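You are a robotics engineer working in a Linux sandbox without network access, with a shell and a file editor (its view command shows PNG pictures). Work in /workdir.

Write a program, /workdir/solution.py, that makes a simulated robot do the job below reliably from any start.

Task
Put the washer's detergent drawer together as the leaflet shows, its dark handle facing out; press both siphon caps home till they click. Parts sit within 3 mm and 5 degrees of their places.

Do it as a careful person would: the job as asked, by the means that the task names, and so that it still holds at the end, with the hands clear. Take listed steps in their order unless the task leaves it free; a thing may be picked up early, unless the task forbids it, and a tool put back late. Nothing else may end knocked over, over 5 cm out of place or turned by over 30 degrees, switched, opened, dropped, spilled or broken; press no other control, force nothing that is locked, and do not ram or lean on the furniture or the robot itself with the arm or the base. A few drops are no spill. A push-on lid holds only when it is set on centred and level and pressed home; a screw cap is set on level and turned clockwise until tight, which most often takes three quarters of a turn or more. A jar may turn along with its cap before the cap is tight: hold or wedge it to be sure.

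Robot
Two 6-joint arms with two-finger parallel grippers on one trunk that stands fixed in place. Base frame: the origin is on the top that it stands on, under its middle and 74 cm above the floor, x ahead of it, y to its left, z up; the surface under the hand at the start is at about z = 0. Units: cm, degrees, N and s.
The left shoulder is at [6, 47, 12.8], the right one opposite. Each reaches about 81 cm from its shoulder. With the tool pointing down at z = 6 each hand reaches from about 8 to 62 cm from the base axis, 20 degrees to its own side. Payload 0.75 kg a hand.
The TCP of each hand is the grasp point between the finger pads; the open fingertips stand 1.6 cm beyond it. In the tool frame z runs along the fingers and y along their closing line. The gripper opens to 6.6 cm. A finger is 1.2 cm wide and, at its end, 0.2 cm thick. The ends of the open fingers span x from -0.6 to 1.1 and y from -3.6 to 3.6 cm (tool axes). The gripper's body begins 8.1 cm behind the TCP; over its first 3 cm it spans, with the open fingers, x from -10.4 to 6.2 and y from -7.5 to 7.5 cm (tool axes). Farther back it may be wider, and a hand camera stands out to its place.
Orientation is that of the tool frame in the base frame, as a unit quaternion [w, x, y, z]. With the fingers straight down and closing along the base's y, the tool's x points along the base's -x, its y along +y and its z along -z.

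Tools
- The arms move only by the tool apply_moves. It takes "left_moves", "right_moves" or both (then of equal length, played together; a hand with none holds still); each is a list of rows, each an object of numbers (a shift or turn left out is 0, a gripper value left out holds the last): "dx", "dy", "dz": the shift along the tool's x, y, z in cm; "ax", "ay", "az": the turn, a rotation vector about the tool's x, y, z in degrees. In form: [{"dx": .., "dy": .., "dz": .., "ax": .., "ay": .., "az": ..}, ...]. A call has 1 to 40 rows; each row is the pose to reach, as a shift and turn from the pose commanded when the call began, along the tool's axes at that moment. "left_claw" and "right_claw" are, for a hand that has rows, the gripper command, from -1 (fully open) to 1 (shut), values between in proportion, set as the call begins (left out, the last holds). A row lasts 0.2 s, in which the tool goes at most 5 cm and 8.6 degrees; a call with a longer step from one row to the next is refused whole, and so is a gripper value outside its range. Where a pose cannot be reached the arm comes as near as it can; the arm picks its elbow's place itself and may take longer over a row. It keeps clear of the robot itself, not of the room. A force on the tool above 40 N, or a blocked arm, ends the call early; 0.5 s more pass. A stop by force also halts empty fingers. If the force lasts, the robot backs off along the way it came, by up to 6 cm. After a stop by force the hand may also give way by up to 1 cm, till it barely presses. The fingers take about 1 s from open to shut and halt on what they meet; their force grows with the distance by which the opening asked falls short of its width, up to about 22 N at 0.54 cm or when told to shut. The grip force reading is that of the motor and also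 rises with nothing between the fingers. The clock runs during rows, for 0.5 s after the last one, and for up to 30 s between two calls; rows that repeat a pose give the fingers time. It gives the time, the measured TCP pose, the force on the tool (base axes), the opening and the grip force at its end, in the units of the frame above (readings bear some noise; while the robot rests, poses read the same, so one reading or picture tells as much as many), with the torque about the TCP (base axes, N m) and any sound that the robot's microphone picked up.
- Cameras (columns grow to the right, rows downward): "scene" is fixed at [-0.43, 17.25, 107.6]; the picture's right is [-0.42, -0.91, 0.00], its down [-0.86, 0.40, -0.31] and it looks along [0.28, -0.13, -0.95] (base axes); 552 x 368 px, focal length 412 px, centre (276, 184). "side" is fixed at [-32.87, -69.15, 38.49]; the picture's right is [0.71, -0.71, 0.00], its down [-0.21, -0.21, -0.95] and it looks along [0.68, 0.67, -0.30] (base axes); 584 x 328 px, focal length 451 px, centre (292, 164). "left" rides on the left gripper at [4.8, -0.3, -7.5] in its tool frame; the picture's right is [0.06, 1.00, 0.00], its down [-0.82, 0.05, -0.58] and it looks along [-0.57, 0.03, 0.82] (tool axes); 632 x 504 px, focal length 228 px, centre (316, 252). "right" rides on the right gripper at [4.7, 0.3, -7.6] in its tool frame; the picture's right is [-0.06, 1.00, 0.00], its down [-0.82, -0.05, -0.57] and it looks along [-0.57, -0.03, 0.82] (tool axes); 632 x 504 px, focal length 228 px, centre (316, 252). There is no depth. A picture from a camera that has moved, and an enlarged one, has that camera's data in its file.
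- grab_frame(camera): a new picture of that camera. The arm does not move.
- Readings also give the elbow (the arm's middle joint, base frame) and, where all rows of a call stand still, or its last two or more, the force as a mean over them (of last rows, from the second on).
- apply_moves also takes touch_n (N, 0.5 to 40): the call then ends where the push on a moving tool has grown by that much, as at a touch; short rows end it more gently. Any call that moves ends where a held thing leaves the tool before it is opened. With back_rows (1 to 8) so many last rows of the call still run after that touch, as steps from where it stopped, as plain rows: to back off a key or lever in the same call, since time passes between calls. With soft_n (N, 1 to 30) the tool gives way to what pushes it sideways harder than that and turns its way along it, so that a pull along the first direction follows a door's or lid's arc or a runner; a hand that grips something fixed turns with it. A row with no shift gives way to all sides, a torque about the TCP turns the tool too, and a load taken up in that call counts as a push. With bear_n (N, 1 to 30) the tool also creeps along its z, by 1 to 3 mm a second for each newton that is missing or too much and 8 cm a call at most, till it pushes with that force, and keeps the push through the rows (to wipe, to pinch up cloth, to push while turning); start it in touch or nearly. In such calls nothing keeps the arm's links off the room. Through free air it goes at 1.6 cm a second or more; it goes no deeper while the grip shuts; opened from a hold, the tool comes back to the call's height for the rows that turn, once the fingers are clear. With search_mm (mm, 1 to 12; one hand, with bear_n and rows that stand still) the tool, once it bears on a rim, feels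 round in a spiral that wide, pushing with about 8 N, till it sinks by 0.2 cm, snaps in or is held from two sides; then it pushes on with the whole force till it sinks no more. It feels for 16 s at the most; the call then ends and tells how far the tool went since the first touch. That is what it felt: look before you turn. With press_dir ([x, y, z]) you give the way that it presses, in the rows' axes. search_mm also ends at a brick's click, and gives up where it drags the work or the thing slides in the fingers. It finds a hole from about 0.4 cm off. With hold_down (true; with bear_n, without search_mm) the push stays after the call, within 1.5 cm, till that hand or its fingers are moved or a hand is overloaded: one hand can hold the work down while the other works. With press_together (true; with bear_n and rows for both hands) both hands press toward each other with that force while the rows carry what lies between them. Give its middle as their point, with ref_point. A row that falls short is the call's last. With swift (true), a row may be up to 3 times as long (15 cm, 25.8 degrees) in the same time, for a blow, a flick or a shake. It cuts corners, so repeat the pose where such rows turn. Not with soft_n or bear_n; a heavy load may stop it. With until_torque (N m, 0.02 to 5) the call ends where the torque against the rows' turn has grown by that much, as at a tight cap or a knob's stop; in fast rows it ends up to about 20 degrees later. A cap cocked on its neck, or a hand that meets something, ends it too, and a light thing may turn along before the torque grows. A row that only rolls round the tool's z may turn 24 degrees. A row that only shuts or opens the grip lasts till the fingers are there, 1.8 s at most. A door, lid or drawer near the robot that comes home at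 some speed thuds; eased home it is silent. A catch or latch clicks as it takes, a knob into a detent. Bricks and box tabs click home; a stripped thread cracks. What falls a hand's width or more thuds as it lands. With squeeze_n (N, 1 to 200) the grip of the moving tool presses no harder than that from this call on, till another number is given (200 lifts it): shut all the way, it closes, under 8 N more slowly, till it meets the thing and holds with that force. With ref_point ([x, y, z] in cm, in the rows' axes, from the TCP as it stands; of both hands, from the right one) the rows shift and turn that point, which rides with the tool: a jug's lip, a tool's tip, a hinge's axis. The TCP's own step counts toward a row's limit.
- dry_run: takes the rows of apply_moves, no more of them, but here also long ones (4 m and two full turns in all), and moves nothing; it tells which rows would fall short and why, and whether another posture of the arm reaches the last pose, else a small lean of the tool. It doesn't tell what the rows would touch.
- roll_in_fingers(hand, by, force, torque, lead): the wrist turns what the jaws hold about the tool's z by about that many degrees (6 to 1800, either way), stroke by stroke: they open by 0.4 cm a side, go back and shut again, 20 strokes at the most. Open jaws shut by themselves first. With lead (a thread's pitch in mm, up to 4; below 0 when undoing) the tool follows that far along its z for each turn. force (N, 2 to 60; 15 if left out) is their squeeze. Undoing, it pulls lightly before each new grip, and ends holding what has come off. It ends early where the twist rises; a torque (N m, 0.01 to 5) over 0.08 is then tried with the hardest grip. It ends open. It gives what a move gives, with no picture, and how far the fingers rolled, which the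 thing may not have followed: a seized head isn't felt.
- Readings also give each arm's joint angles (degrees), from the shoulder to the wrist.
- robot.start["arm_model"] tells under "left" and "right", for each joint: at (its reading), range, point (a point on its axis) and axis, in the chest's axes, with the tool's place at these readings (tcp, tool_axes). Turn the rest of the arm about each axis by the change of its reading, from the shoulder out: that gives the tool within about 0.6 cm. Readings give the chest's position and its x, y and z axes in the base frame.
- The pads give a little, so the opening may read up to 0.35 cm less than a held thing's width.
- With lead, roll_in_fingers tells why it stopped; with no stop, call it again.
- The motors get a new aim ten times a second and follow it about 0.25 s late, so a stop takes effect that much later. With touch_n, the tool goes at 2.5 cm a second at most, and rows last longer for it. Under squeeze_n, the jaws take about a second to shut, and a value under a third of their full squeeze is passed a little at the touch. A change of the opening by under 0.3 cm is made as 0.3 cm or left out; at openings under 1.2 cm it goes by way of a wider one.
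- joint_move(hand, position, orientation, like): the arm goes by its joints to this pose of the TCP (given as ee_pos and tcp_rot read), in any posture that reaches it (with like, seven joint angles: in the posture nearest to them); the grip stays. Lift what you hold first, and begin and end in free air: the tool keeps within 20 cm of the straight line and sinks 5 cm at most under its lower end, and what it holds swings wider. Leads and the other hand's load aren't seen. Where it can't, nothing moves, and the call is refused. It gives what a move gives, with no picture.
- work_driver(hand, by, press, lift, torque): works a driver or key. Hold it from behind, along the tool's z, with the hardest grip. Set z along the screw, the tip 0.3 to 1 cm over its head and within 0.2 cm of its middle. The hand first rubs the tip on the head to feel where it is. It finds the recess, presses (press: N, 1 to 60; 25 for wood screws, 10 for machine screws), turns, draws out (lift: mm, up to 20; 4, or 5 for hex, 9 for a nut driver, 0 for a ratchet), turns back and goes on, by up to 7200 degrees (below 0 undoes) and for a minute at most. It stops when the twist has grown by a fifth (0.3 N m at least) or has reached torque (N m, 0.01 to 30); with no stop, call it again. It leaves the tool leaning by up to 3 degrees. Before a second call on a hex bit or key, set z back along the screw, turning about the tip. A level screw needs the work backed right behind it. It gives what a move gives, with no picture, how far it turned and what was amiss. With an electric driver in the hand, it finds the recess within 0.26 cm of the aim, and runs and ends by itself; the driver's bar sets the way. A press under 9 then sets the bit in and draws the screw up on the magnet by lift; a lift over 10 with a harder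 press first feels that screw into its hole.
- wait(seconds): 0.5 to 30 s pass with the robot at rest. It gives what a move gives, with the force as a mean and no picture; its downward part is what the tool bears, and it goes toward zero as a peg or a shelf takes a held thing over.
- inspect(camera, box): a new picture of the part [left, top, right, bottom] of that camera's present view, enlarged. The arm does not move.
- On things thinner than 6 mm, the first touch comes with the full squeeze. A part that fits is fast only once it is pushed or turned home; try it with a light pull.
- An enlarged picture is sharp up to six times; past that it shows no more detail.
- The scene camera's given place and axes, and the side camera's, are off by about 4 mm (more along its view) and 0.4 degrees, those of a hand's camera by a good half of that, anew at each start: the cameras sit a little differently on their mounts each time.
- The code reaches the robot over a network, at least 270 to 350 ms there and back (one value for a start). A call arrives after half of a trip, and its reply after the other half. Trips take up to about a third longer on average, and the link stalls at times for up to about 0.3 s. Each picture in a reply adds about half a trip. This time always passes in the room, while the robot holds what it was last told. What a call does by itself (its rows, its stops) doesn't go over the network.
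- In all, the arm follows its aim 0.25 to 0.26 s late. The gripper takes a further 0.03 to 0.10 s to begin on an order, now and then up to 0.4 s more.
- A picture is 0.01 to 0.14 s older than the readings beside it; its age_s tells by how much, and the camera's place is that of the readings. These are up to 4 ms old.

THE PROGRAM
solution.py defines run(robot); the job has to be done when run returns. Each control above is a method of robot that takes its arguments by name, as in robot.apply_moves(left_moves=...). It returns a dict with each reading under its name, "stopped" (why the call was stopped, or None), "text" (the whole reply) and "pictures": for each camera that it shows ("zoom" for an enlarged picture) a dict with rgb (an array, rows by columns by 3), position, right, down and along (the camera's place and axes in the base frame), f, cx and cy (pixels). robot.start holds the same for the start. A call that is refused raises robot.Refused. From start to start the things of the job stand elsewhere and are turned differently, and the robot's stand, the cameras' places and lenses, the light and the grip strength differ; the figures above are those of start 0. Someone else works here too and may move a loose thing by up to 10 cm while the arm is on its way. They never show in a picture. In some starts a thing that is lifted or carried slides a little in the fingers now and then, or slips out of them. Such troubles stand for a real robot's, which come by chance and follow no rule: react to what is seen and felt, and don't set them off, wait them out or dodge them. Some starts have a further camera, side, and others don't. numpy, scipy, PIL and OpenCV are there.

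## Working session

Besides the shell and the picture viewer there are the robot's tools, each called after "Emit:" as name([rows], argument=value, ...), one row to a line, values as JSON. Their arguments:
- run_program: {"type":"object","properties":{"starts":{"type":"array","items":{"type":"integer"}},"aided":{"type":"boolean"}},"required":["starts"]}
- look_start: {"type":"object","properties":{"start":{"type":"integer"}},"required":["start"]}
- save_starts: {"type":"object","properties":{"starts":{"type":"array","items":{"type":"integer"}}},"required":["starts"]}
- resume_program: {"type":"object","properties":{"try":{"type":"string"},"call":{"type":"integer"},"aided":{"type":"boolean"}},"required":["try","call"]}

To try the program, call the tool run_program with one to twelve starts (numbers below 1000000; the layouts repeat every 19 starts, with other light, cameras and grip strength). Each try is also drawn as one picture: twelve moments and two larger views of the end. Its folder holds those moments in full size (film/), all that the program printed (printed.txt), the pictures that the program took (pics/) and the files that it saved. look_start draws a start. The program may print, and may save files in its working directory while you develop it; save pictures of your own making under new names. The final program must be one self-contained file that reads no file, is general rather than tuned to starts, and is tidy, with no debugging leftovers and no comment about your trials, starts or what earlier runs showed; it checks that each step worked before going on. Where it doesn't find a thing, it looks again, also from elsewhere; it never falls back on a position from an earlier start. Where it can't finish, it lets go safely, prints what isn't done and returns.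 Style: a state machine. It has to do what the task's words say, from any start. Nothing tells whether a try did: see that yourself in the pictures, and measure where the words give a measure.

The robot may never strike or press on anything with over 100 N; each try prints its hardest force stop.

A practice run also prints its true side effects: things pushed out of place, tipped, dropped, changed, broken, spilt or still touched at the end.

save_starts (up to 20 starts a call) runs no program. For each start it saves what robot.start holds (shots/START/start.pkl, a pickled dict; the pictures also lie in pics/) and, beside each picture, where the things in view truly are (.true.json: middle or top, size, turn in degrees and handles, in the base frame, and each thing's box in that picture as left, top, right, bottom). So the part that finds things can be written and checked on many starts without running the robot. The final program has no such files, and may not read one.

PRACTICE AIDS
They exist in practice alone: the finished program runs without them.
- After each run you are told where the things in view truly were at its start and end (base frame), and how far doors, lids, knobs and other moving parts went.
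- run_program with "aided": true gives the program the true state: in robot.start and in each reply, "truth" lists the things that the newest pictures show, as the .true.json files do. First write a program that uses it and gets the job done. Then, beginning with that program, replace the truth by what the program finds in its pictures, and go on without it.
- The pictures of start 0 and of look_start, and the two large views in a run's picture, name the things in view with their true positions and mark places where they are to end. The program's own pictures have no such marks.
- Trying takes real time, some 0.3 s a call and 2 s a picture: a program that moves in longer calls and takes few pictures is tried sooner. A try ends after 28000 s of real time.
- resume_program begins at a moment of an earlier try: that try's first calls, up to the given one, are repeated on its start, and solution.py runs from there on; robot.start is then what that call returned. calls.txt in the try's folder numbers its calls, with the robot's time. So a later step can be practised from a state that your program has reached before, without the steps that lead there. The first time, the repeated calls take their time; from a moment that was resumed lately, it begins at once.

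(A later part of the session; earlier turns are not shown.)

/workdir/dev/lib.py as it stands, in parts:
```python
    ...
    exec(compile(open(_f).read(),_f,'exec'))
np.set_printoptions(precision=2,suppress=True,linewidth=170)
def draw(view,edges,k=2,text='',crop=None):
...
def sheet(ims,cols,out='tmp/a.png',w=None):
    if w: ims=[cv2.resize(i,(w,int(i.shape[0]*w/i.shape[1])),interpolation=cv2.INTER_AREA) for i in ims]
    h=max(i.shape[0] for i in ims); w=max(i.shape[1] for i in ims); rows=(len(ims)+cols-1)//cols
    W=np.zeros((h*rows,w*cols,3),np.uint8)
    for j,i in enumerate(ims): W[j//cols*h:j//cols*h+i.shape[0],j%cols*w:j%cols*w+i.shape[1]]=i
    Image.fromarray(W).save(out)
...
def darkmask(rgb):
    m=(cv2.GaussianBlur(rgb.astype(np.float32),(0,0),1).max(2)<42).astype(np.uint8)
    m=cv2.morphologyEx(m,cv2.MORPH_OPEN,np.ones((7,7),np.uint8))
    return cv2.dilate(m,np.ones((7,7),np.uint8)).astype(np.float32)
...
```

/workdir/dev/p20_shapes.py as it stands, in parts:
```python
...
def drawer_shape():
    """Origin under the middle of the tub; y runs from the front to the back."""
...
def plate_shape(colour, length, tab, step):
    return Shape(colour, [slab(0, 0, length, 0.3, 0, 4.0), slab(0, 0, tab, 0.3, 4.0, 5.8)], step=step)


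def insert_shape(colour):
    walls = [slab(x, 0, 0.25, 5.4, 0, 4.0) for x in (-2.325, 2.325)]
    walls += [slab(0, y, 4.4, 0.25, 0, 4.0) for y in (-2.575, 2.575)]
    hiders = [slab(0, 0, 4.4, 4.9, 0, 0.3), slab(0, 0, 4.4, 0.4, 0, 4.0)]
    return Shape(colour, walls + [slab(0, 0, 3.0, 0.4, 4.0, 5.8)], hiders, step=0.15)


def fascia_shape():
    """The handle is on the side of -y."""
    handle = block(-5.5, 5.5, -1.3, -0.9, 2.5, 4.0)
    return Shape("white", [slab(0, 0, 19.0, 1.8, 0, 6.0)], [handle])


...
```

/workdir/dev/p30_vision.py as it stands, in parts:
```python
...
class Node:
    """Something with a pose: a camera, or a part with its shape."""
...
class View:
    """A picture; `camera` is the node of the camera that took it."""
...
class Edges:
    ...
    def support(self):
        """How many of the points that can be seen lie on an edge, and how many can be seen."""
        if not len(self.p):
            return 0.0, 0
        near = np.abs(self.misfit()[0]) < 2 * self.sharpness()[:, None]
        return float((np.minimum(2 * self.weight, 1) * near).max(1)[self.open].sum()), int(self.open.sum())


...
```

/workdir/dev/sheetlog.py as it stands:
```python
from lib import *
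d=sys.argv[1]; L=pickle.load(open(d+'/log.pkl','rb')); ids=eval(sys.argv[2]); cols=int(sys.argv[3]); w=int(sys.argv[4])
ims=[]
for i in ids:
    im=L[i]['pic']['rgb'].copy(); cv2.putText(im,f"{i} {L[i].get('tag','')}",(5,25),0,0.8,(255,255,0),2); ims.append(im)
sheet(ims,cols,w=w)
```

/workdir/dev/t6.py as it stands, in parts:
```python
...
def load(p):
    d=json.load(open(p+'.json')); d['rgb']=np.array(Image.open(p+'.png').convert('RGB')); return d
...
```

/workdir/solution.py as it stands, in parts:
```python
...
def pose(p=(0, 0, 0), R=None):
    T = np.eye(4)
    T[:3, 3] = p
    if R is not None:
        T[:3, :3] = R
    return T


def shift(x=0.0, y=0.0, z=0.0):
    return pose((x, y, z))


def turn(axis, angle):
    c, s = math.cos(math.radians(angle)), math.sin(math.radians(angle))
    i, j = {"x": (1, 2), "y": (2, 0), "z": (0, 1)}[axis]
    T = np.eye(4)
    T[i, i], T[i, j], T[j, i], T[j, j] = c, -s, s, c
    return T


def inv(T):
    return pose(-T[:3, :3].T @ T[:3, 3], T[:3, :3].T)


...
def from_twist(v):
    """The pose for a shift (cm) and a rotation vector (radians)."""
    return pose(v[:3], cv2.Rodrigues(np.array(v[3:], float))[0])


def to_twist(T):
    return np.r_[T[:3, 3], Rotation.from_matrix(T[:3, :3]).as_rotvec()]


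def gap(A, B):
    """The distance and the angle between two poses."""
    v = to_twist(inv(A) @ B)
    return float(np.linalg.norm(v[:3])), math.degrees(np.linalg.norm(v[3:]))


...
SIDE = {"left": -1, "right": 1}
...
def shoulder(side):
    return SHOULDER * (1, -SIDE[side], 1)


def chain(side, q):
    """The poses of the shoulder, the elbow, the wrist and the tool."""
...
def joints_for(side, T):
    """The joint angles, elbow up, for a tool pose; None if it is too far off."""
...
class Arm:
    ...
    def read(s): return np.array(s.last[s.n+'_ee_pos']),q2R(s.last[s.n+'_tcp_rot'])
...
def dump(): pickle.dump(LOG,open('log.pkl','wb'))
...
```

View /workdir/tmp/a.png

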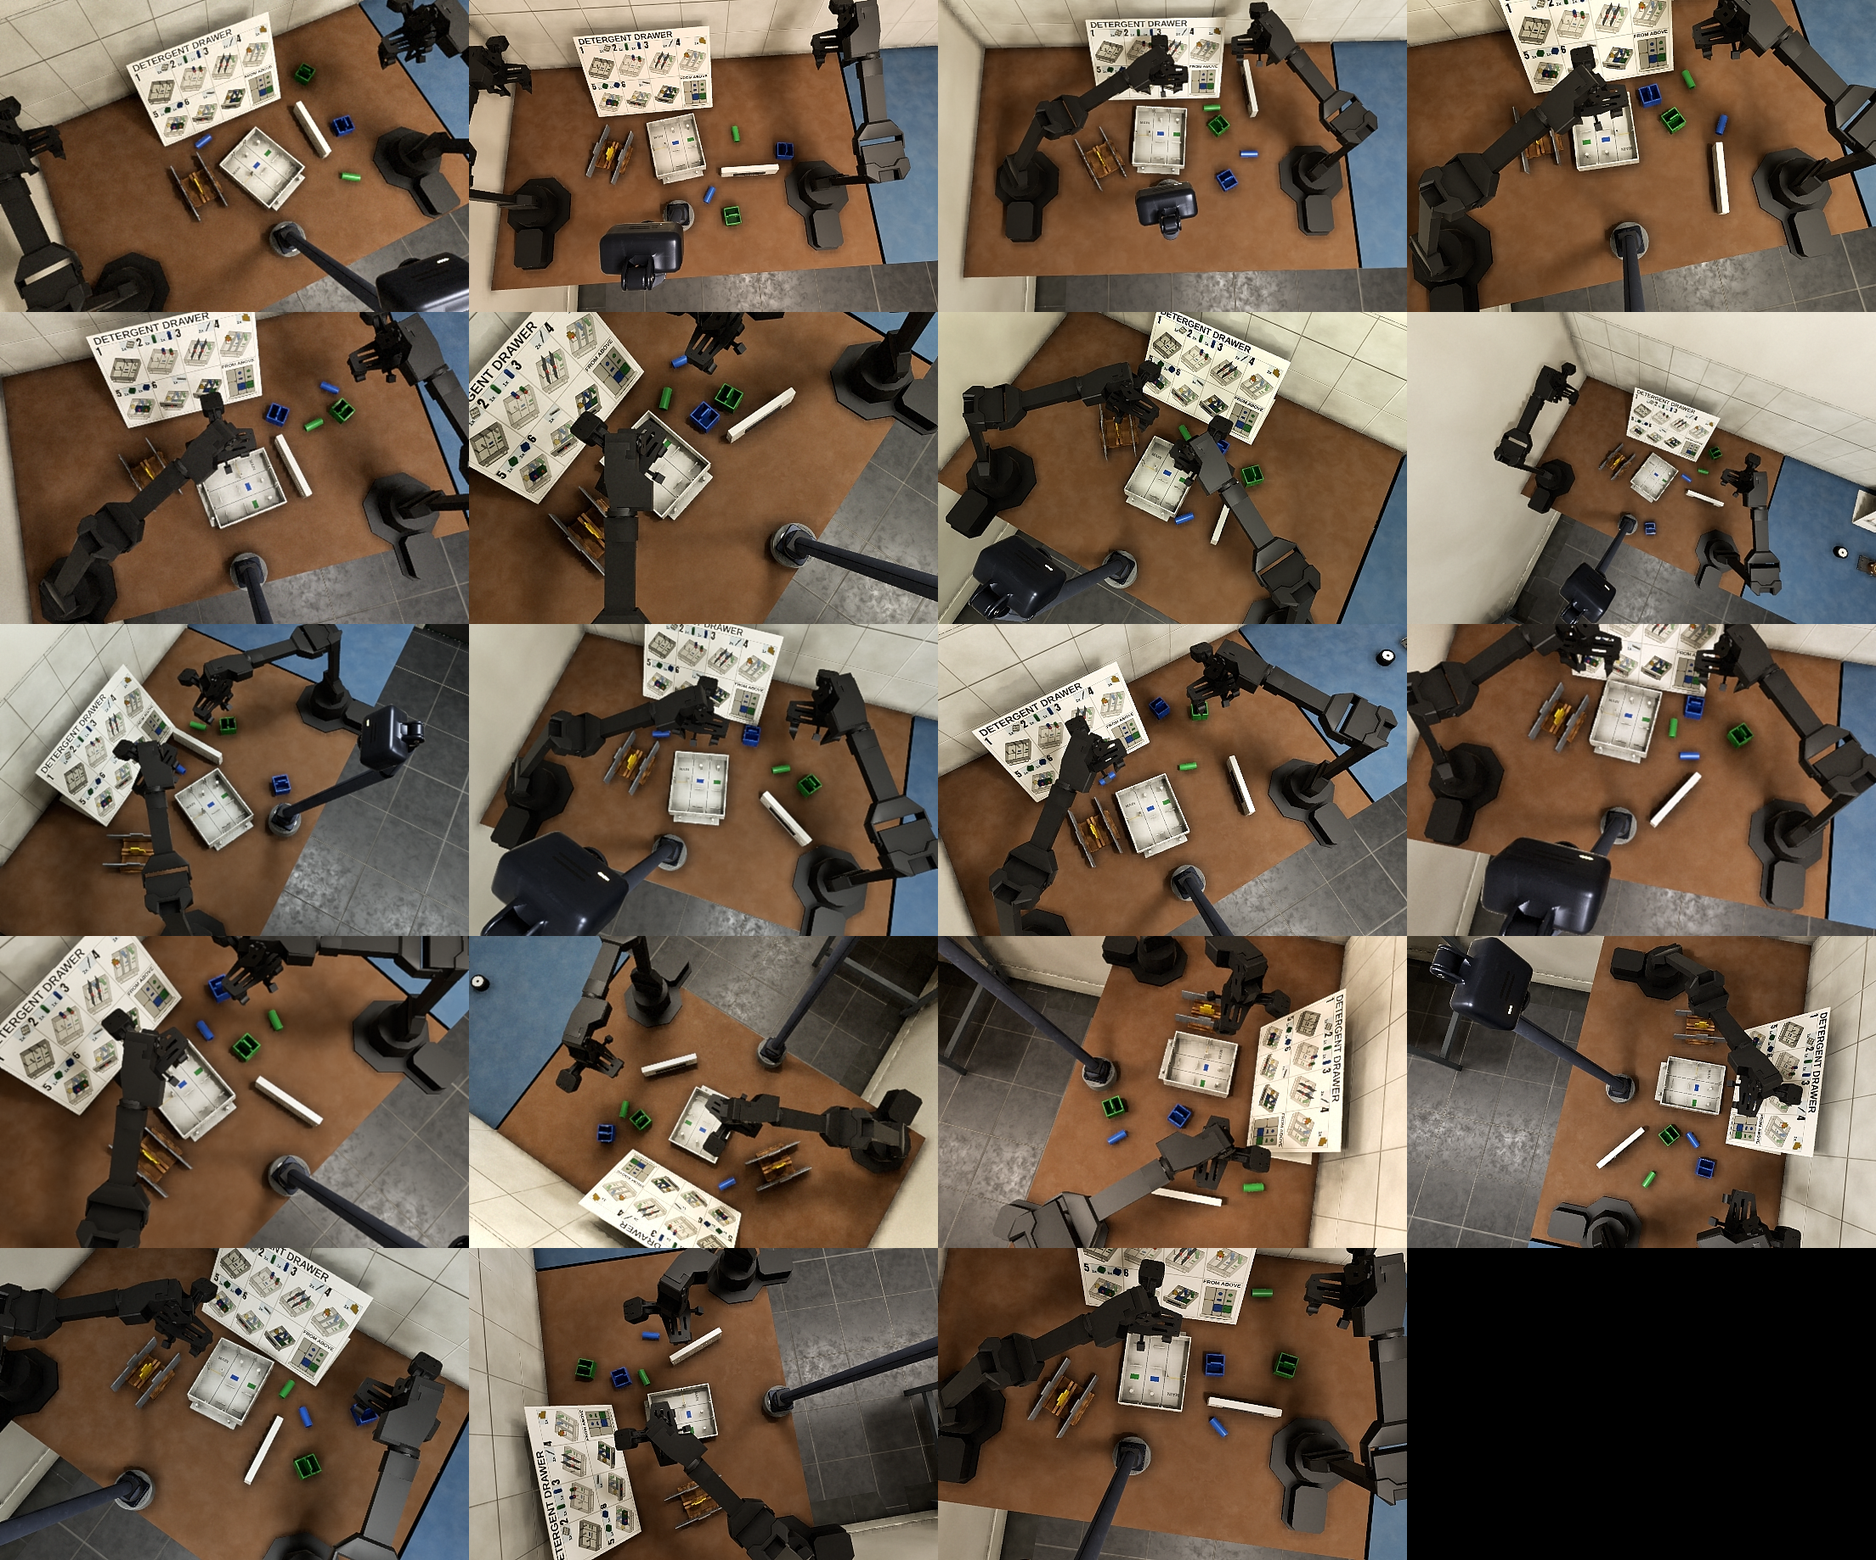

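```bash
cd /workdir; sed -i "s/^np.set_printoptions/if os.path.exists('tmp\/a.png'): os.remove('tmp\/a.png')\nnp.set_printoptions/" dev/lib.py; python dev/sheetlog.py runs/006_start1 "[1,3,5,7,8,10,11,13,14,16,18,19,20,21,23,25]" 4 470
```

```text
(no output)
```

View /workdir/tmp/a.png

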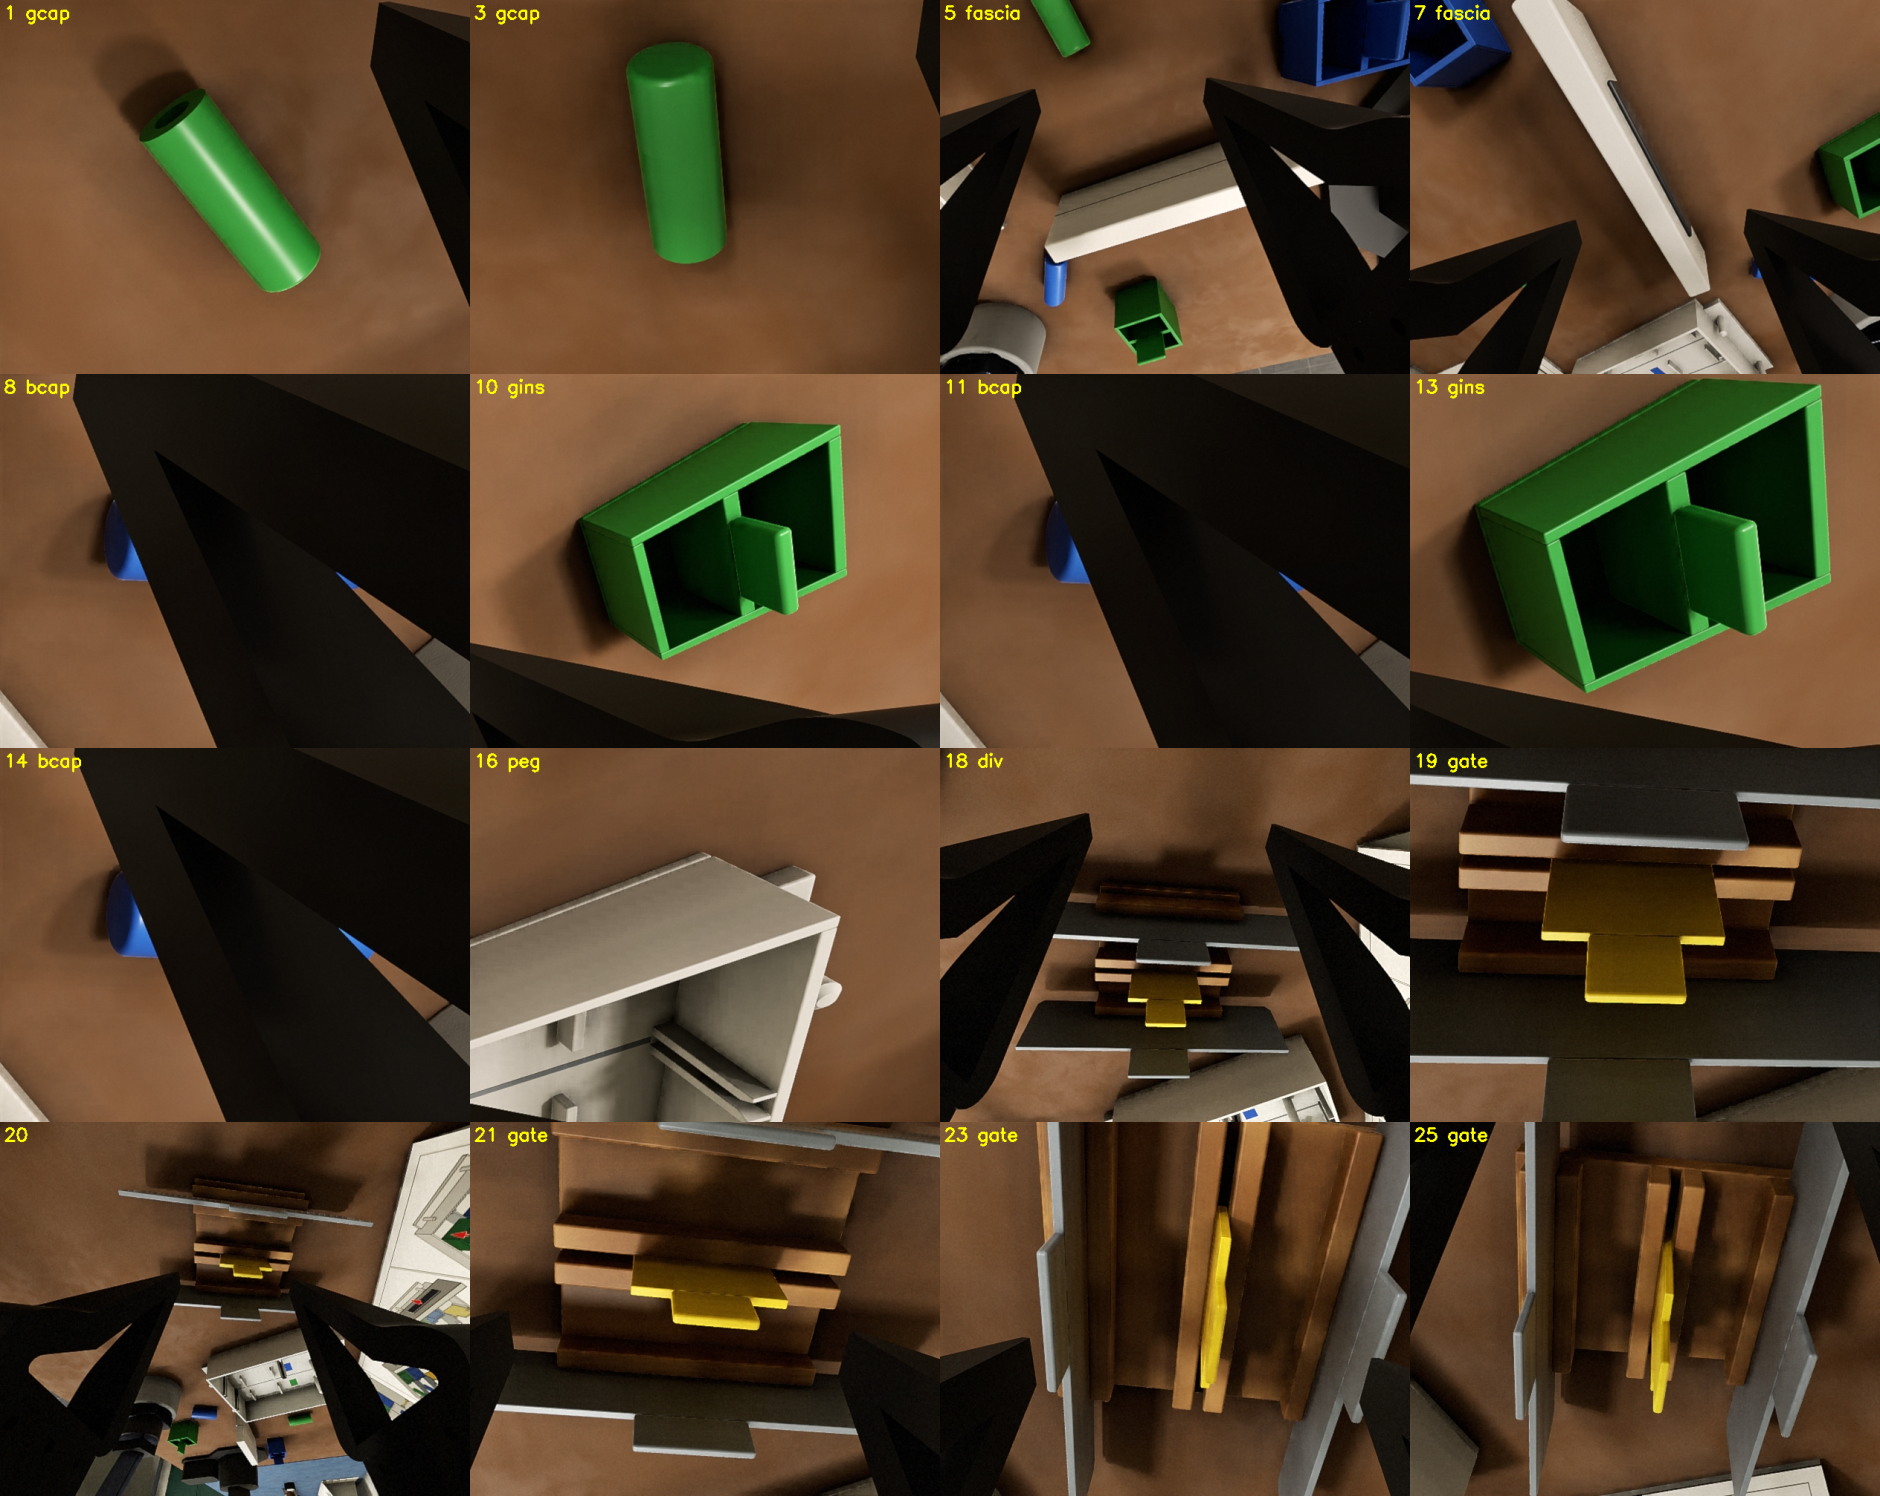

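```bash
cd /workdir; cat > dev/build.py <<'E'
"""build.py [extra files]: concatenates dev/p*.py (and extras) into solution.py"""
import glob,sys
parts=[open(f).read().strip('\n') for f in sorted(glob.glob('dev/p[0-9][0-9]_*.py'))+sys.argv[1:]]
open('solution.py','w').write('\n\n\n'.join(parts)+'\n')
compile(open('solution.py').read(),'solution.py','exec')
print(sum(p.count('\n')+3 for p in parts),'lines')
E
cat > dev/x_servo.py <<'E'
import pickle
def rd(r,n):
    w,x,y,z=r[n+'_tcp_rot']; return pose(r[n+'_ee_pos'],Rotation.from_quat([x,y,z,w]).as_matrix())
def down(yaw,lean=0): return turn('z',yaw)@pose(R=np.diag([-1.,1,-1]))@turn('y',lean)
def run(robot):
    S=('right','left'); r=robot.start; aim={n:joints_for(n,rd(r,n)) for n in S}; log=[]
    def send(new,steps=1,hold=0):
        kw={}
        for n in S:
            C=inv(chain(n,aim[n])[3]); rows=[]
            for k in range(steps+hold):
                v=to_twist(C@chain(n,aim[n]+(new[n]-aim[n])*min(1,(k+1)/steps))[3]); v[3:]=np.degrees(v[3:])
                rows.append(dict(zip(('dx','dy','dz','ax','ay','az'),map(float,v))))
            kw[n+'_moves']=rows; aim[n]=new[n].copy()
        r=robot.apply_moves(**kw)
        for k in r:
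            if 'reach' in k or 'short' in k: print(k,r[k])
        return r
    r=send({n:joints_for(n,shift(*rd(r,n)[:2,3]*0.9+0.1*shoulder(n)[:2],27)@down(0)) for n in S},6,1)
    base={'right':shift(26,-12,10)@down(70,10),'left':shift(30,22,12)@down(-20,-10)}
    r=send({n:joints_for(n,shift(28,-30*SIDE[n],25)@down(30*SIDE[n])) for n in S},20,1)
    r=send({n:joints_for(n,base[n]) for n in S},14,2)
    D=np.array([.17,.7,.4,.25,.3,.2]); lead={n:np.array([-D,D]) for n in S}; lead={n:lead[n]+[0,-.5,0,0,0,0] for n in S}
    rng=np.random.default_rng(0)
    try:
      for trial in range(12):
        off=shift(*rng.uniform(-.5,.5,3)); hold=0 if trial<6 else 3
        for it in range(7):
            new={};info={}
            for n in S:
                q=joints_for(n,rd(r,n)); t=joints_for(n,off@base[n]); e=t-q
                go=np.abs(e)>np.array([.05,.08,.1,.1,.1,.2]); side=(e>0).astype(int)
                mid=lead[n].mean(0); half=(lead[n][1]-lead[n][0])/2
                new[n]=np.where(go,t+lead[n][side,range(6)],q+np.clip(aim[n]-q,mid-half*.5,mid+half*.5))
                info[n]=(q,t,go,side)
            r=send(new,1,hold)
            for n in S:
                q,t,go,side=info[n]; q2=joints_for(n,rd(r,n)); sg=2*side-1
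                moved=(q2-q)*sg>0.05
                ch=np.where(moved,0.6*(t-q2),sg*np.maximum(np.abs(t-q2),0.1))*go
                lead[n][side,range(6)]+=ch
                lead[n][1-side,range(6)]=np.where(sg>0,np.minimum(lead[n][0],lead[n][1]-.1),np.maximum(lead[n][1],lead[n][0]+.1))
                log.append((n,trial,it,q,t,go,aim[n].copy(),q2,lead[n].copy(),rd(r,n)[:3,3]-(off@base[n])[:3,3]))
    finally: pickle.dump(log,open('servo.pkl','wb'))
E
python dev/build.py dev/x_servo.py
```

```text
555 lines
```

Emit:
run_program(starts=[7,39])

```text
start 7: the program ran to its end; ended at 124 s after 87 calls; force stops 0; side effects: none; picture: runs/013_start7/film.png
truly, at the start (base frame, cm): detergent drawer body middle [27.5, -2.3, 2.2], turned -103.0 degrees; divider wall middle [29.0, 23.5, 3.7], turned -107.0 degrees; divider wall middle [26.3, 14.9, 3.7], turned -107.0 degrees; liquid gate middle [27.6, 19.2, 3.7], turned -107.0 degrees; softener insert middle [2.8, -11.3, 2.9], turned -64.0 degrees; bleach insert middle [54.5, -28.1, 2.9], turned 136.0 degrees; drawer fascia middle [28.1, -31.1, 3.0], turned -87.0 degrees; blue siphon cap middle [35.2, -18.9, 1.1], turned -103.0 degrees; green siphon cap middle [42.4, -25.8, 1.1], turned -82.0 degrees; slotted holder middle [27.6, 19.2, 1.1], turned -107.0 degrees
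truly, at the end (base frame, cm): detergent drawer body middle [27.5, -2.3, 2.2], turned -103.0 degrees; divider wall middle [29.0, 23.5, 3.7], turned -107.0 degrees; divider wall middle [26.3, 14.9, 3.7], turned -107.0 degrees; liquid gate middle [27.6, 19.2, 3.7], turned -107.0 degrees; softener insert middle [2.8, -11.3, 2.9], turned -64.0 degrees; bleach insert middle [54.5, -28.1, 2.9], turned 136.0 degrees; drawer fascia middle [28.1, -31.1, 3.0], turned -87.0 degrees; blue siphon cap middle [35.2, -18.9, 1.1], turned -103.0 degrees; green siphon cap middle [42.4, -25.8, 1.1], turned -82.0 degrees; slotted holder middle [27.6, 19.2, 1.1], turned -107.0 degrees; leaflet middle [54.9, 1.0, 13.3], turned -88.0 degrees

start 39: the program ran to its end; ended at 127 s after 87 calls; force stops 0; side effects: none; picture: runs/013_start39/film.png
truly, at the start (base frame, cm): detergent drawer body middle [23.5, -0.2, 2.2], turned -81.0 degrees; divider wall middle [24.3, 27.0, 3.7], turned -110.0 degrees; divider wall middle [21.2, 18.5, 3.7], turned -110.0 degrees; liquid gate middle [22.7, 22.8, 3.7], turned -110.0 degrees; softener insert middle [20.2, -37.7, 2.9], turned -6.0 degrees; bleach insert middle [-1.2, -17.5, 2.9], turned 96.0 degrees; drawer fascia middle [13.5, -24.5, 3.0], turned -90.0 degrees; blue siphon cap middle [6.6, -10.5, 1.1], turned -29.0 degrees; green siphon cap middle [28.0, -21.5, 1.1], turned -174.0 degrees; leaflet middle [48.6, 7.3, 13.3], turned -88.0 degrees; slotted holder middle [22.7, 22.8, 1.1], turned -110.0 degrees
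truly, at the end (base frame, cm): detergent drawer body middle [23.5, -0.2, 2.2], turned -81.0 degrees; divider wall middle [24.3, 27.0, 3.7], turned -110.0 degrees; divider wall middle [21.2, 18.5, 3.7], turned -110.0 degrees; liquid gate middle [22.7, 22.8, 3.7], turned -110.0 degrees; softener insert middle [20.2, -37.7, 2.9], turned -6.0 degrees; bleach insert middle [-1.2, -17.5, 2.9], turned 96.0 degrees; drawer fascia middle [13.5, -24.5, 3.0], turned -90.0 degrees; blue siphon cap middle [6.6, -10.5, 1.1], turned -29.0 degrees; green siphon cap middle [28.0, -21.5, 1.1], turned -174.0 degrees; slotted holder middle [22.7, 22.8, 1.1], turned -110.0 degrees; leaflet middle [48.6, 7.3, 13.3], turned -88.0 degrees
```

```bash
cd /workdir; cat > dev/t8.py <<'E'
import pickle,numpy as np,sys
np.set_printoptions(precision=2,suppress=True,linewidth=200,formatter={'float':lambda x:'%5.2f'%x})
for d in sys.argv[1:]:
  log=pickle.load(open(d+'/servo.pkl','rb'))
  for n in ('right','left'):
    L=[l for l in log if l[0]==n]
    E=np.array([l[-1] for l in L]).reshape(12,7,3)
    print(d,n,'lateral mm by iter (hold0 | hold3):',10*np.sqrt((E[:6,:,:2]**2).sum(2).mean(0)),10*np.sqrt((E[6:,:,:2]**2).sum(2).mean(0)))
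    print('    z',10*np.sqrt((E[:6,:,2]**2).mean(0)),10*np.sqrt((E[6:,:,2]**2).mean(0)),' lead',L[-1][8][0],L[-1][8][1])
log=pickle.load(open(sys.argv[1]+'/servo.pkl','rb'))
for l in [l for l in log if l[0]=='right'][28:56]:
    n,tr,it,q,t,go,aim,q2,lead,e=l
    print(tr,it,'ask',np.where(go,t-q,0)[:5],'aim-q',(aim-q)[:5],'moved',(q2-q)[:5],'mm',e*10)
E
python dev/t8.py runs/013_start7 runs/013_start39
```

```text
runs/013_start7 right lateral mm by iter (hold0 | hold3): [ 1.51  1.25  0.90  1.09  1.03  0.90  0.83] [ 1.35  1.07  1.06  1.19  1.09  1.15  0.80]
    z [ 1.28  1.08  0.93  0.88  0.84  1.21  1.34] [ 1.91  0.88  0.84  0.58  0.73  0.94  1.40]  lead [-0.41 -1.78 -0.40  0.22 -0.01 -0.39] [-0.05  0.30  0.40  0.58  0.26 -0.01]
runs/013_start7 left lateral mm by iter (hold0 | hold3): [ 1.71  0.95  0.94  1.18  1.78  0.82  0.96] [ 2.17  1.48  0.71  0.81  0.86  0.92  0.96]
    z [ 1.29  0.49  1.17  0.53  0.68  0.56  0.93] [ 1.14  1.16  0.71  0.42  0.72  0.85  1.24]  lead [-0.36 -1.21 -0.65  0.59 -0.32 -0.62] [-0.02  0.72 -0.02  0.92  0.09 -0.34]
runs/013_start39 right lateral mm by iter (hold0 | hold3): [ 1.14  1.16  0.82  1.08  0.65  0.76  0.99] [ 1.05  0.57  1.27  0.96  0.69  1.09  0.85]
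    z [ 0.82  1.16  0.59  0.52  1.06  0.60  0.62] [ 1.00  0.57  1.24  0.91  0.48  0.29  0.50]  lead [-0.23 -2.18 -0.28  0.43 -0.21 -0.42] [ 0.20  0.07  0.42  0.63  0.33  0.20]
runs/013_start39 left lateral mm by iter (hold0 | hold3): [ 0.88  1.42  1.11  0.72  1.16  0.75  1.04] [ 1.25  0.74  0.73  0.55  0.92  0.95  1.20]
    z [ 1.85  0.70  1.33  0.76  1.21  2.23  0.84] [ 0.94  1.42  0.85  0.60  0.72  0.52  0.53]  lead [-0.04 -0.65 -0.66 -0.87  0.08  0.29] [ 0.50  1.17  0.21 -0.26  0.25  0.99]
4 0 ask [-0.33 -1.75  1.50 -0.14  0.59] aim-q [-0.60 -3.60  1.95 -0.07  0.69] moved [-0.26 -1.51  1.55 -0.47  0.41] mm [ 0.73 -0.14 -2.00]
4 1 ask [-0.06 -0.24  0.00  0.33  0.18] aim-q [-0.38 -2.23  0.25  0.70  0.39] moved [-0.14 -0.18  0.03  0.15  0.46] mm [ 0.33 -1.84 -0.60]
4 2 ask [ 0.08  0.00  0.00  0.19 -0.28] aim-q [ 0.08 -1.42  0.22  0.67 -0.88] moved [-0.02 -0.07  0.10  0.38 -0.85] mm [ 0.53  0.86 -1.10]
4 3 ask [ 0.10  0.00 -0.18 -0.19  0.57] aim-q [ 0.20 -1.36 -0.43  0.08  0.61] moved [ 0.03  0.02 -0.06 -0.05  0.19] mm [ 0.33  0.56 -0.90]
4 4 ask [ 0.07  0.00 -0.13 -0.14  0.38] aim-q [ 0.27 -1.38 -0.45 -0.02  0.65] moved [ 0.01 -0.04 -0.30  0.09  0.55] mm [-0.17  0.46  1.00]
4 5 ask [ 0.06  0.00  0.17 -0.23 -0.16] aim-q [ 0.36 -1.34  0.59 -0.34 -0.42] moved [ 0.21  0.03  0.46 -0.41 -0.55] mm [-0.47  0.16 -1.50]
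4 6 ask [-0.16  0.00 -0.28  0.18  0.39] aim-q [-0.42 -1.37 -0.51  0.54  0.56] moved [-0.21 -0.04 -0.05  0.25  0.10] mm [ 0.03 -0.24 -1.00]
5 0 ask [ 1.37  0.86 -1.13  0.15  0.39] aim-q [ 1.57  1.25 -1.59  0.47  0.74] moved [ 1.56  1.00 -1.19  0.07  0.59] mm [-1.16  0.17 -0.61]
5 1 ask [-0.20 -0.14  0.00  0.00 -0.19] aim-q [-0.43 -2.17 -0.25  0.28 -0.22] moved [ 0.05 -0.15 -0.04 -0.10 -0.02] mm [-0.96  0.47  0.59]
5 2 ask [-0.24  0.00  0.10  0.19 -0.17] aim-q [-0.72 -1.44  0.35  0.56 -0.37] moved [-0.33 -0.09 -0.05  0.10 -0.07] mm [ 1.04 -0.03  1.39]
5 3 ask [ 0.09  0.09  0.16  0.00 -0.10] aim-q [ 0.18  0.40  0.56  0.32 -0.36] moved [ 0.25 -0.03  0.40  0.07 -0.27] mm [-1.26 -0.03 -0.31]
5 4 ask [-0.16  0.12 -0.25  0.00  0.16] aim-q [-0.58  0.55 -0.67  0.24  0.40] moved [-0.38  0.24 -0.10  0.02  0.22] mm [ 0.84 -1.63 -1.41]
5 5 ask [ 0.22 -0.12 -0.15  0.00  0.00] aim-q [ 0.21 -2.14 -0.65  0.23  0.11] moved [ 0.18 -0.41 -0.19 -0.09  0.13] mm [ 0.34 -0.53  2.39]
5 6 ask [ 0.00  0.29  0.00  0.00 -0.19] aim-q [-0.06  0.65 -0.30  0.32 -0.35] moved [ 0.08  0.02 -0.15  0.06 -0.02] mm [ 0.04  0.57  2.89]
6 0 ask [-0.46  0.00  1.65  0.00 -1.36] aim-q [-0.75  0.01  1.91  0.25 -1.69] moved [-0.36 -0.09  2.05 -0.06 -1.70] mm [-1.00 -0.43 -1.28]
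6 1 ask [-0.10  0.09 -0.40  0.00  0.34] aim-q [-0.45  0.73 -0.88  0.31  0.54] moved [-0.24  0.04 -0.04  0.11  0.04] mm [ 0.10 -1.03 -1.38]
6 2 ask [ 0.14  0.00 -0.36 -0.11  0.30] aim-q [ 0.15  0.09 -1.21 -0.11  0.79] moved [ 0.08  0.01 -0.20 -0.27  0.18] mm [ 0.60 -0.83 -0.48]
6 3 ask [ 0.06  0.00 -0.17  0.15  0.12] aim-q [ 0.11  0.08 -1.11  0.58  0.68] moved [ 0.22  0.03 -0.22  0.10  0.30] mm [-1.00  0.17  0.42]
6 4 ask [-0.16  0.00  0.00  0.00 -0.19] aim-q [-0.43  0.04 -0.68  0.37 -0.31] moved [-0.11 -0.09 -0.08 -0.01 -0.10] mm [ 0.10  0.47  1.32]
6 5 ask [-0.05  0.10  0.14  0.00  0.00] aim-q [-0.35  0.83  0.15  0.37 -0.02] moved [-0.02  0.27  0.18  0.04 -0.08] mm [-0.30 -0.23 -1.38]
6 6 ask [ 0.00 -0.17  0.00  0.00  0.00] aim-q [-0.31 -2.02 -0.24  0.33  0.06] moved [-0.01 -0.69  0.10  0.01 -0.18] mm [ 0.00  0.17  2.92]
7 0 ask [ 0.34  0.38 -1.17  0.00  1.36] aim-q [ 0.29  1.01 -2.08  0.32  1.81] moved [ 0.21  0.52 -1.37 -0.11  1.58] mm [ 1.46 -0.61  0.03]
7 1 ask [ 0.13 -0.14  0.20  0.19 -0.22] aim-q [ 0.15 -1.68  0.19  0.65 -0.40] moved [ 0.27  0.05 -0.09  0.10 -0.10] mm [-0.14  1.19  0.03]
7 2 ask [-0.15 -0.19  0.29  0.00 -0.12] aim-q [-0.54 -1.91  0.57  0.41 -0.37] moved [-0.13 -0.07  0.09 -0.02 -0.02] mm [ 0.56  0.39  0.13]
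7 3 ask [ 0.00 -0.11  0.20  0.12  0.00] aim-q [-0.32 -1.91  0.59  0.63 -0.18] moved [-0.12 -0.07  0.10  0.24 -0.04] mm [ 0.36  0.09  0.13]
7 4 ask [ 0.10  0.00  0.00 -0.13  0.00] aim-q [ 0.04 -1.23  0.14 -0.03 -0.14] moved [ 0.02 -0.07  0.05 -0.17 -0.02] mm [ 0.66 -0.21  0.43]
7 5 ask [ 0.08  0.00  0.00  0.00  0.00] aim-q [ 0.12 -1.15  0.09  0.20 -0.11] moved [ 0.02 -0.00 -0.03  0.00  0.04] mm [ 0.56 -0.11  0.63]
7 6 ask [ 0.06  0.00  0.00  0.00  0.00] aim-q [ 0.20 -1.15  0.12  0.20 -0.15] moved [ 0.13  0.01 -0.02  0.01  0.01] mm [-0.24  0.39  0.63]
```

```bash
cd /workdir
cat > dev/p17_calib.py <<'E'
class Calibration:
    """How an arm truly stands for given readings: offsets of its joints, base and camera."""

    PRIOR = np.r_[np.full(6, 2.5), 0.7, 0.7, 0.3, np.full(3, 0.22), np.radians(np.full(3, 0.25))]
    NOISE = np.r_[np.full(3, 0.1), np.radians(np.full(3, 0.17))]

    def __init__(self, side, mount):
        self.side, self.told_mount = side, mount
        self.offsets, self.covariance = np.zeros(15), np.diag(self.PRIOR ** 2)
        self.sightings = []

    def mount(self):
        return self.told_mount @ from_twist(self.offsets[9:])

    def links(self, q):
        return [shift(*self.offsets[6:9]) @ T for T in chain(self.side, q + self.offsets[:6])]

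    def camera(self, q):
        return self.links(q)[3] @ self.mount()

    def readings_for(self, T):
        q = joints_for(self.side, shift(*-self.offsets[6:9]) @ T)
        return None if q is None else q - self.offsets[:6]

    def _slopes(self, q):
        back, kept = inv(self.camera(q)), self.offsets
        columns = []
        for nudge in 1e-4 * np.eye(len(kept)):
            self.offsets = kept + nudge
            columns.append(to_twist(back @ self.camera(q)) / 1e-4)
        self.offsets = kept
        return np.array(columns).T

    def doubt(self, q):
        """The covariance of the camera's pose at these readings."""
        J = self._slopes(q)
        return J @ self.covariance @ J.T + np.diag(self.NOISE ** 2)

    def learn(self, q, camera, covariance):
        """Take in where the camera was found to be at these readings."""
        self.sightings.append((q, camera, np.linalg.inv(covariance + np.diag(self.NOISE ** 2))))
        for _ in range(2):
            H, b = np.diag(self.PRIOR ** -2.0), -self.offsets / self.PRIOR ** 2
            for joints, seen, weight in self.sightings:
                J = self._slopes(joints)
                H, b = H + J.T @ weight @ J, b + J.T @ weight @ to_twist(inv(self.camera(joints)) @ seen)
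            self.covariance = np.linalg.inv(H)
            self.offsets = self.offsets + self.covariance @ b
E
cat > dev/t9.py <<'E'
from lib import *
def rd(r,n):
    w,x,y,z=r[n+'_tcp_rot']; return pose(r[n+'_ee_pos'],Rotation.from_quat([x,y,z,w]).as_matrix())
st=pickle.load(open('shots/1/start.pkl','rb'))
cal={n:Calibration(n,inv(rd(st,n))@View(st['pictures'][n]).told) for n in SIDE}
D=Node(shift(23.5,-0.2)@turn('z',-81)@shift(0,1.05),drawer_shape())
rng=np.random.default_rng(0)
for r in ('010',):
  for l in pickle.load(open(f'runs/{r}_start1/log.pkl','rb')):
    if l['tag']!='cal': continue
    c=cal[l['cam']]; v=View(l['pic'],blind=darkmask(l['pic']['rgb'])); q=joints_for(c.side,v.told@inv(c.told_mount))
    T0=c.camera(q); P=c.doubt(q)
    for k in range(20):
        v.camera.T=T0@from_twist(rng.multivariate_normal(np.zeros(6),P)*(k>0))
        ed,cov=fit([(v,D)],[Tie(v.camera,2,5,T0)],reach=20); s,n=ed[0].support()
        if s>0.75*n: break
    print(c.side,k,round(s/n,2),n,'pred err',np.round(gap(T0,v.camera.T),2),'doubt',np.sqrt(np.trace(P[:3,:3])).round(2),np.degrees(np.sqrt(np.trace(P[3:,3:]))).round(2))
    if s>0.75*n: c.learn(q,v.camera.T,cov)
for c in cal.values(): print(c.offsets,np.sqrt(np.diag(c.covariance)))
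pickle.dump({n:(c.told_mount,c.offsets) for n,c in cal.items()},open('tmp/cal1.pkl','wb'))
E
python dev/t9.py
```

```text
right 0 0.94 859 pred err [0.3  2.48] doubt 2.56 6.15
right 0 0.96 784 pred err [0.2  0.12] doubt 0.43 0.63
right 0 0.92 812 pred err [0.18 0.2 ] doubt 0.36 0.51
right 0 0.95 809 pred err [0.19 0.38] doubt 0.27 0.45
right 0 0.97 618 pred err [0.06 0.06] doubt 0.37 0.39
right 0 0.99 534 pred err [0.03 0.11] doubt 0.24 0.4
right 0 0.96 568 pred err [0.09 0.13] doubt 0.28 0.42
right 0 0.98 529 pred err [0.08 0.15] doubt 0.24 0.42
right 0 0.95 600 pred err [0.04 0.22] doubt 0.24 0.39
right 0 1.0 663 pred err [0.04 0.17] doubt 0.22 0.36
right 0 0.98 615 pred err [0.04 0.1 ] doubt 0.19 0.34
right 0 0.97 640 pred err [0.04 0.07] doubt 0.2 0.32
right 0 0.91 764 pred err [0.26 0.44] doubt 0.21 0.34
right 0 0.91 908 pred err [0.15 0.31] doubt 0.21 0.32
left 0 0.94 796 pred err [1.06 4.28] doubt 2.56 6.15
left 0 0.95 665 pred err [0.14 0.1 ] doubt 0.43 0.64
left 0 0.9 620 pred err [0.31 0.34] doubt 0.36 0.52
left 0 0.93 756 pred err [0.22 0.41] doubt 0.29 0.46
left 0 0.96 594 pred err [0.06 0.14] doubt 0.37 0.4
left 0 1.0 560 pred err [0.03 0.06] doubt 0.25 0.41
left 0 0.95 655 pred err [0.11 0.09] doubt 0.29 0.42
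left 0 0.96 570 pred err [0.03 0.14] doubt 0.24 0.42
left 0 0.97 569 pred err [0.03 0.06] doubt 0.24 0.39
left 0 0.97 683 pred err [0.06 0.07] doubt 0.22 0.37
left 0 1.0 609 pred err [0.06 0.1 ] doubt 0.19 0.34
left 0 1.0 646 pred err [0.03 0.06] doubt 0.2 0.32
left 0 0.89 746 pred err [0.13 0.12] doubt 0.21 0.34
left 0 0.9 772 pred err [0.52 0.6 ] doubt 0.21 0.32
[ 0.23  0.02  0.09 -0.46 -2.49  3.46 -0.77  0.09 -0.01 -0.06 -0.14 -0.04  0.    0.    0.  ] [0.15 0.18 0.27 0.07 0.23 0.29 0.14 0.09 0.17 0.05 0.07 0.09 0.   0.   0.  ]
[ 0.56 -0.17  0.22 -2.23 -0.86 -0.21 -0.17  0.19  0.08  0.07  0.12  0.02 -0.   -0.   -0.  ] [0.15 0.18 0.27 0.08 0.23 0.29 0.13 0.09 0.17 0.05 0.07 0.09 0.   0.   0.  ]
```

```bash
cd /workdir; cat > dev/t10.py <<'E'
from lib import *
cal={}
for n,(m,o) in pickle.load(open('tmp/cal1.pkl','rb')).items(): cal[n]=Calibration(n,m); cal[n].offsets=o
def V(l,cam=None):
    c=cal[l['cam']]; v=View(l['pic'],cam)
    if cam is None: v.camera.T=c.camera(joints_for(c.side,v.told@inv(c.told_mount)))
    return v
L=pickle.load(open('runs/006_start1/log.pkl','rb'))
def P(x,y,z,yaw): return shift(x,y,z)@turn('z',yaw)
def go(ids,parts,reach=20):
    vs=[V(L[i]) for i in ids]
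    ed,cov=fit([(v,p) for v in vs for p in parts],[Tie(v.camera,.25,.3) for v in vs]+[Tie(p,(.3,.3,.03),(2,2,3)) for p in parts],parts,reach)
    print([(round(e.support()[0]),e.support()[1]) for e in ed]); return vs,ed
if __name__=='__main__':
    ims=[]
    ins=Node(P(-1.2,-17.5,0,96),insert_shape('green')); vs,ed=go([9,10,13],[ins]); ims+=[draw(v,ed,1) for v in vs[1:]]
    pl=[Node(P(24.3,27,.8,-20),plate_shape('grey',19.2,4,.25)),Node(P(21.2,18.5,.8,-20),plate_shape('grey',19.2,4,.25)),Node(P(22.75,22.75,.8,-20),plate_shape('yellow',4.8,2.4,.15))]
    vs,ed=go([18,19,21,23,25],pl,12); ims+=[draw(v,ed,1) for v in vs]
    fa=Node(P(13.5,-24.5,0,-90)@shift(0,.2),fascia_shape()); vs,ed=go([5,7],[fa],12); ims+=[draw(v,ed,1) for v in vs]
    sheet(ims,3)
E
python dev/t10.py
```

```text
[(371, 438), (360, 438), (346, 438)]
[(138, 283), (183, 270), (81, 133), (97, 106), (82, 135), (84, 133), (29, 29), (110, 227), (97, 167), (103, 162), (115, 175), (59, 61), (179, 237), (163, 232), (61, 72)]
[(197, 290), (228, 267)]
```

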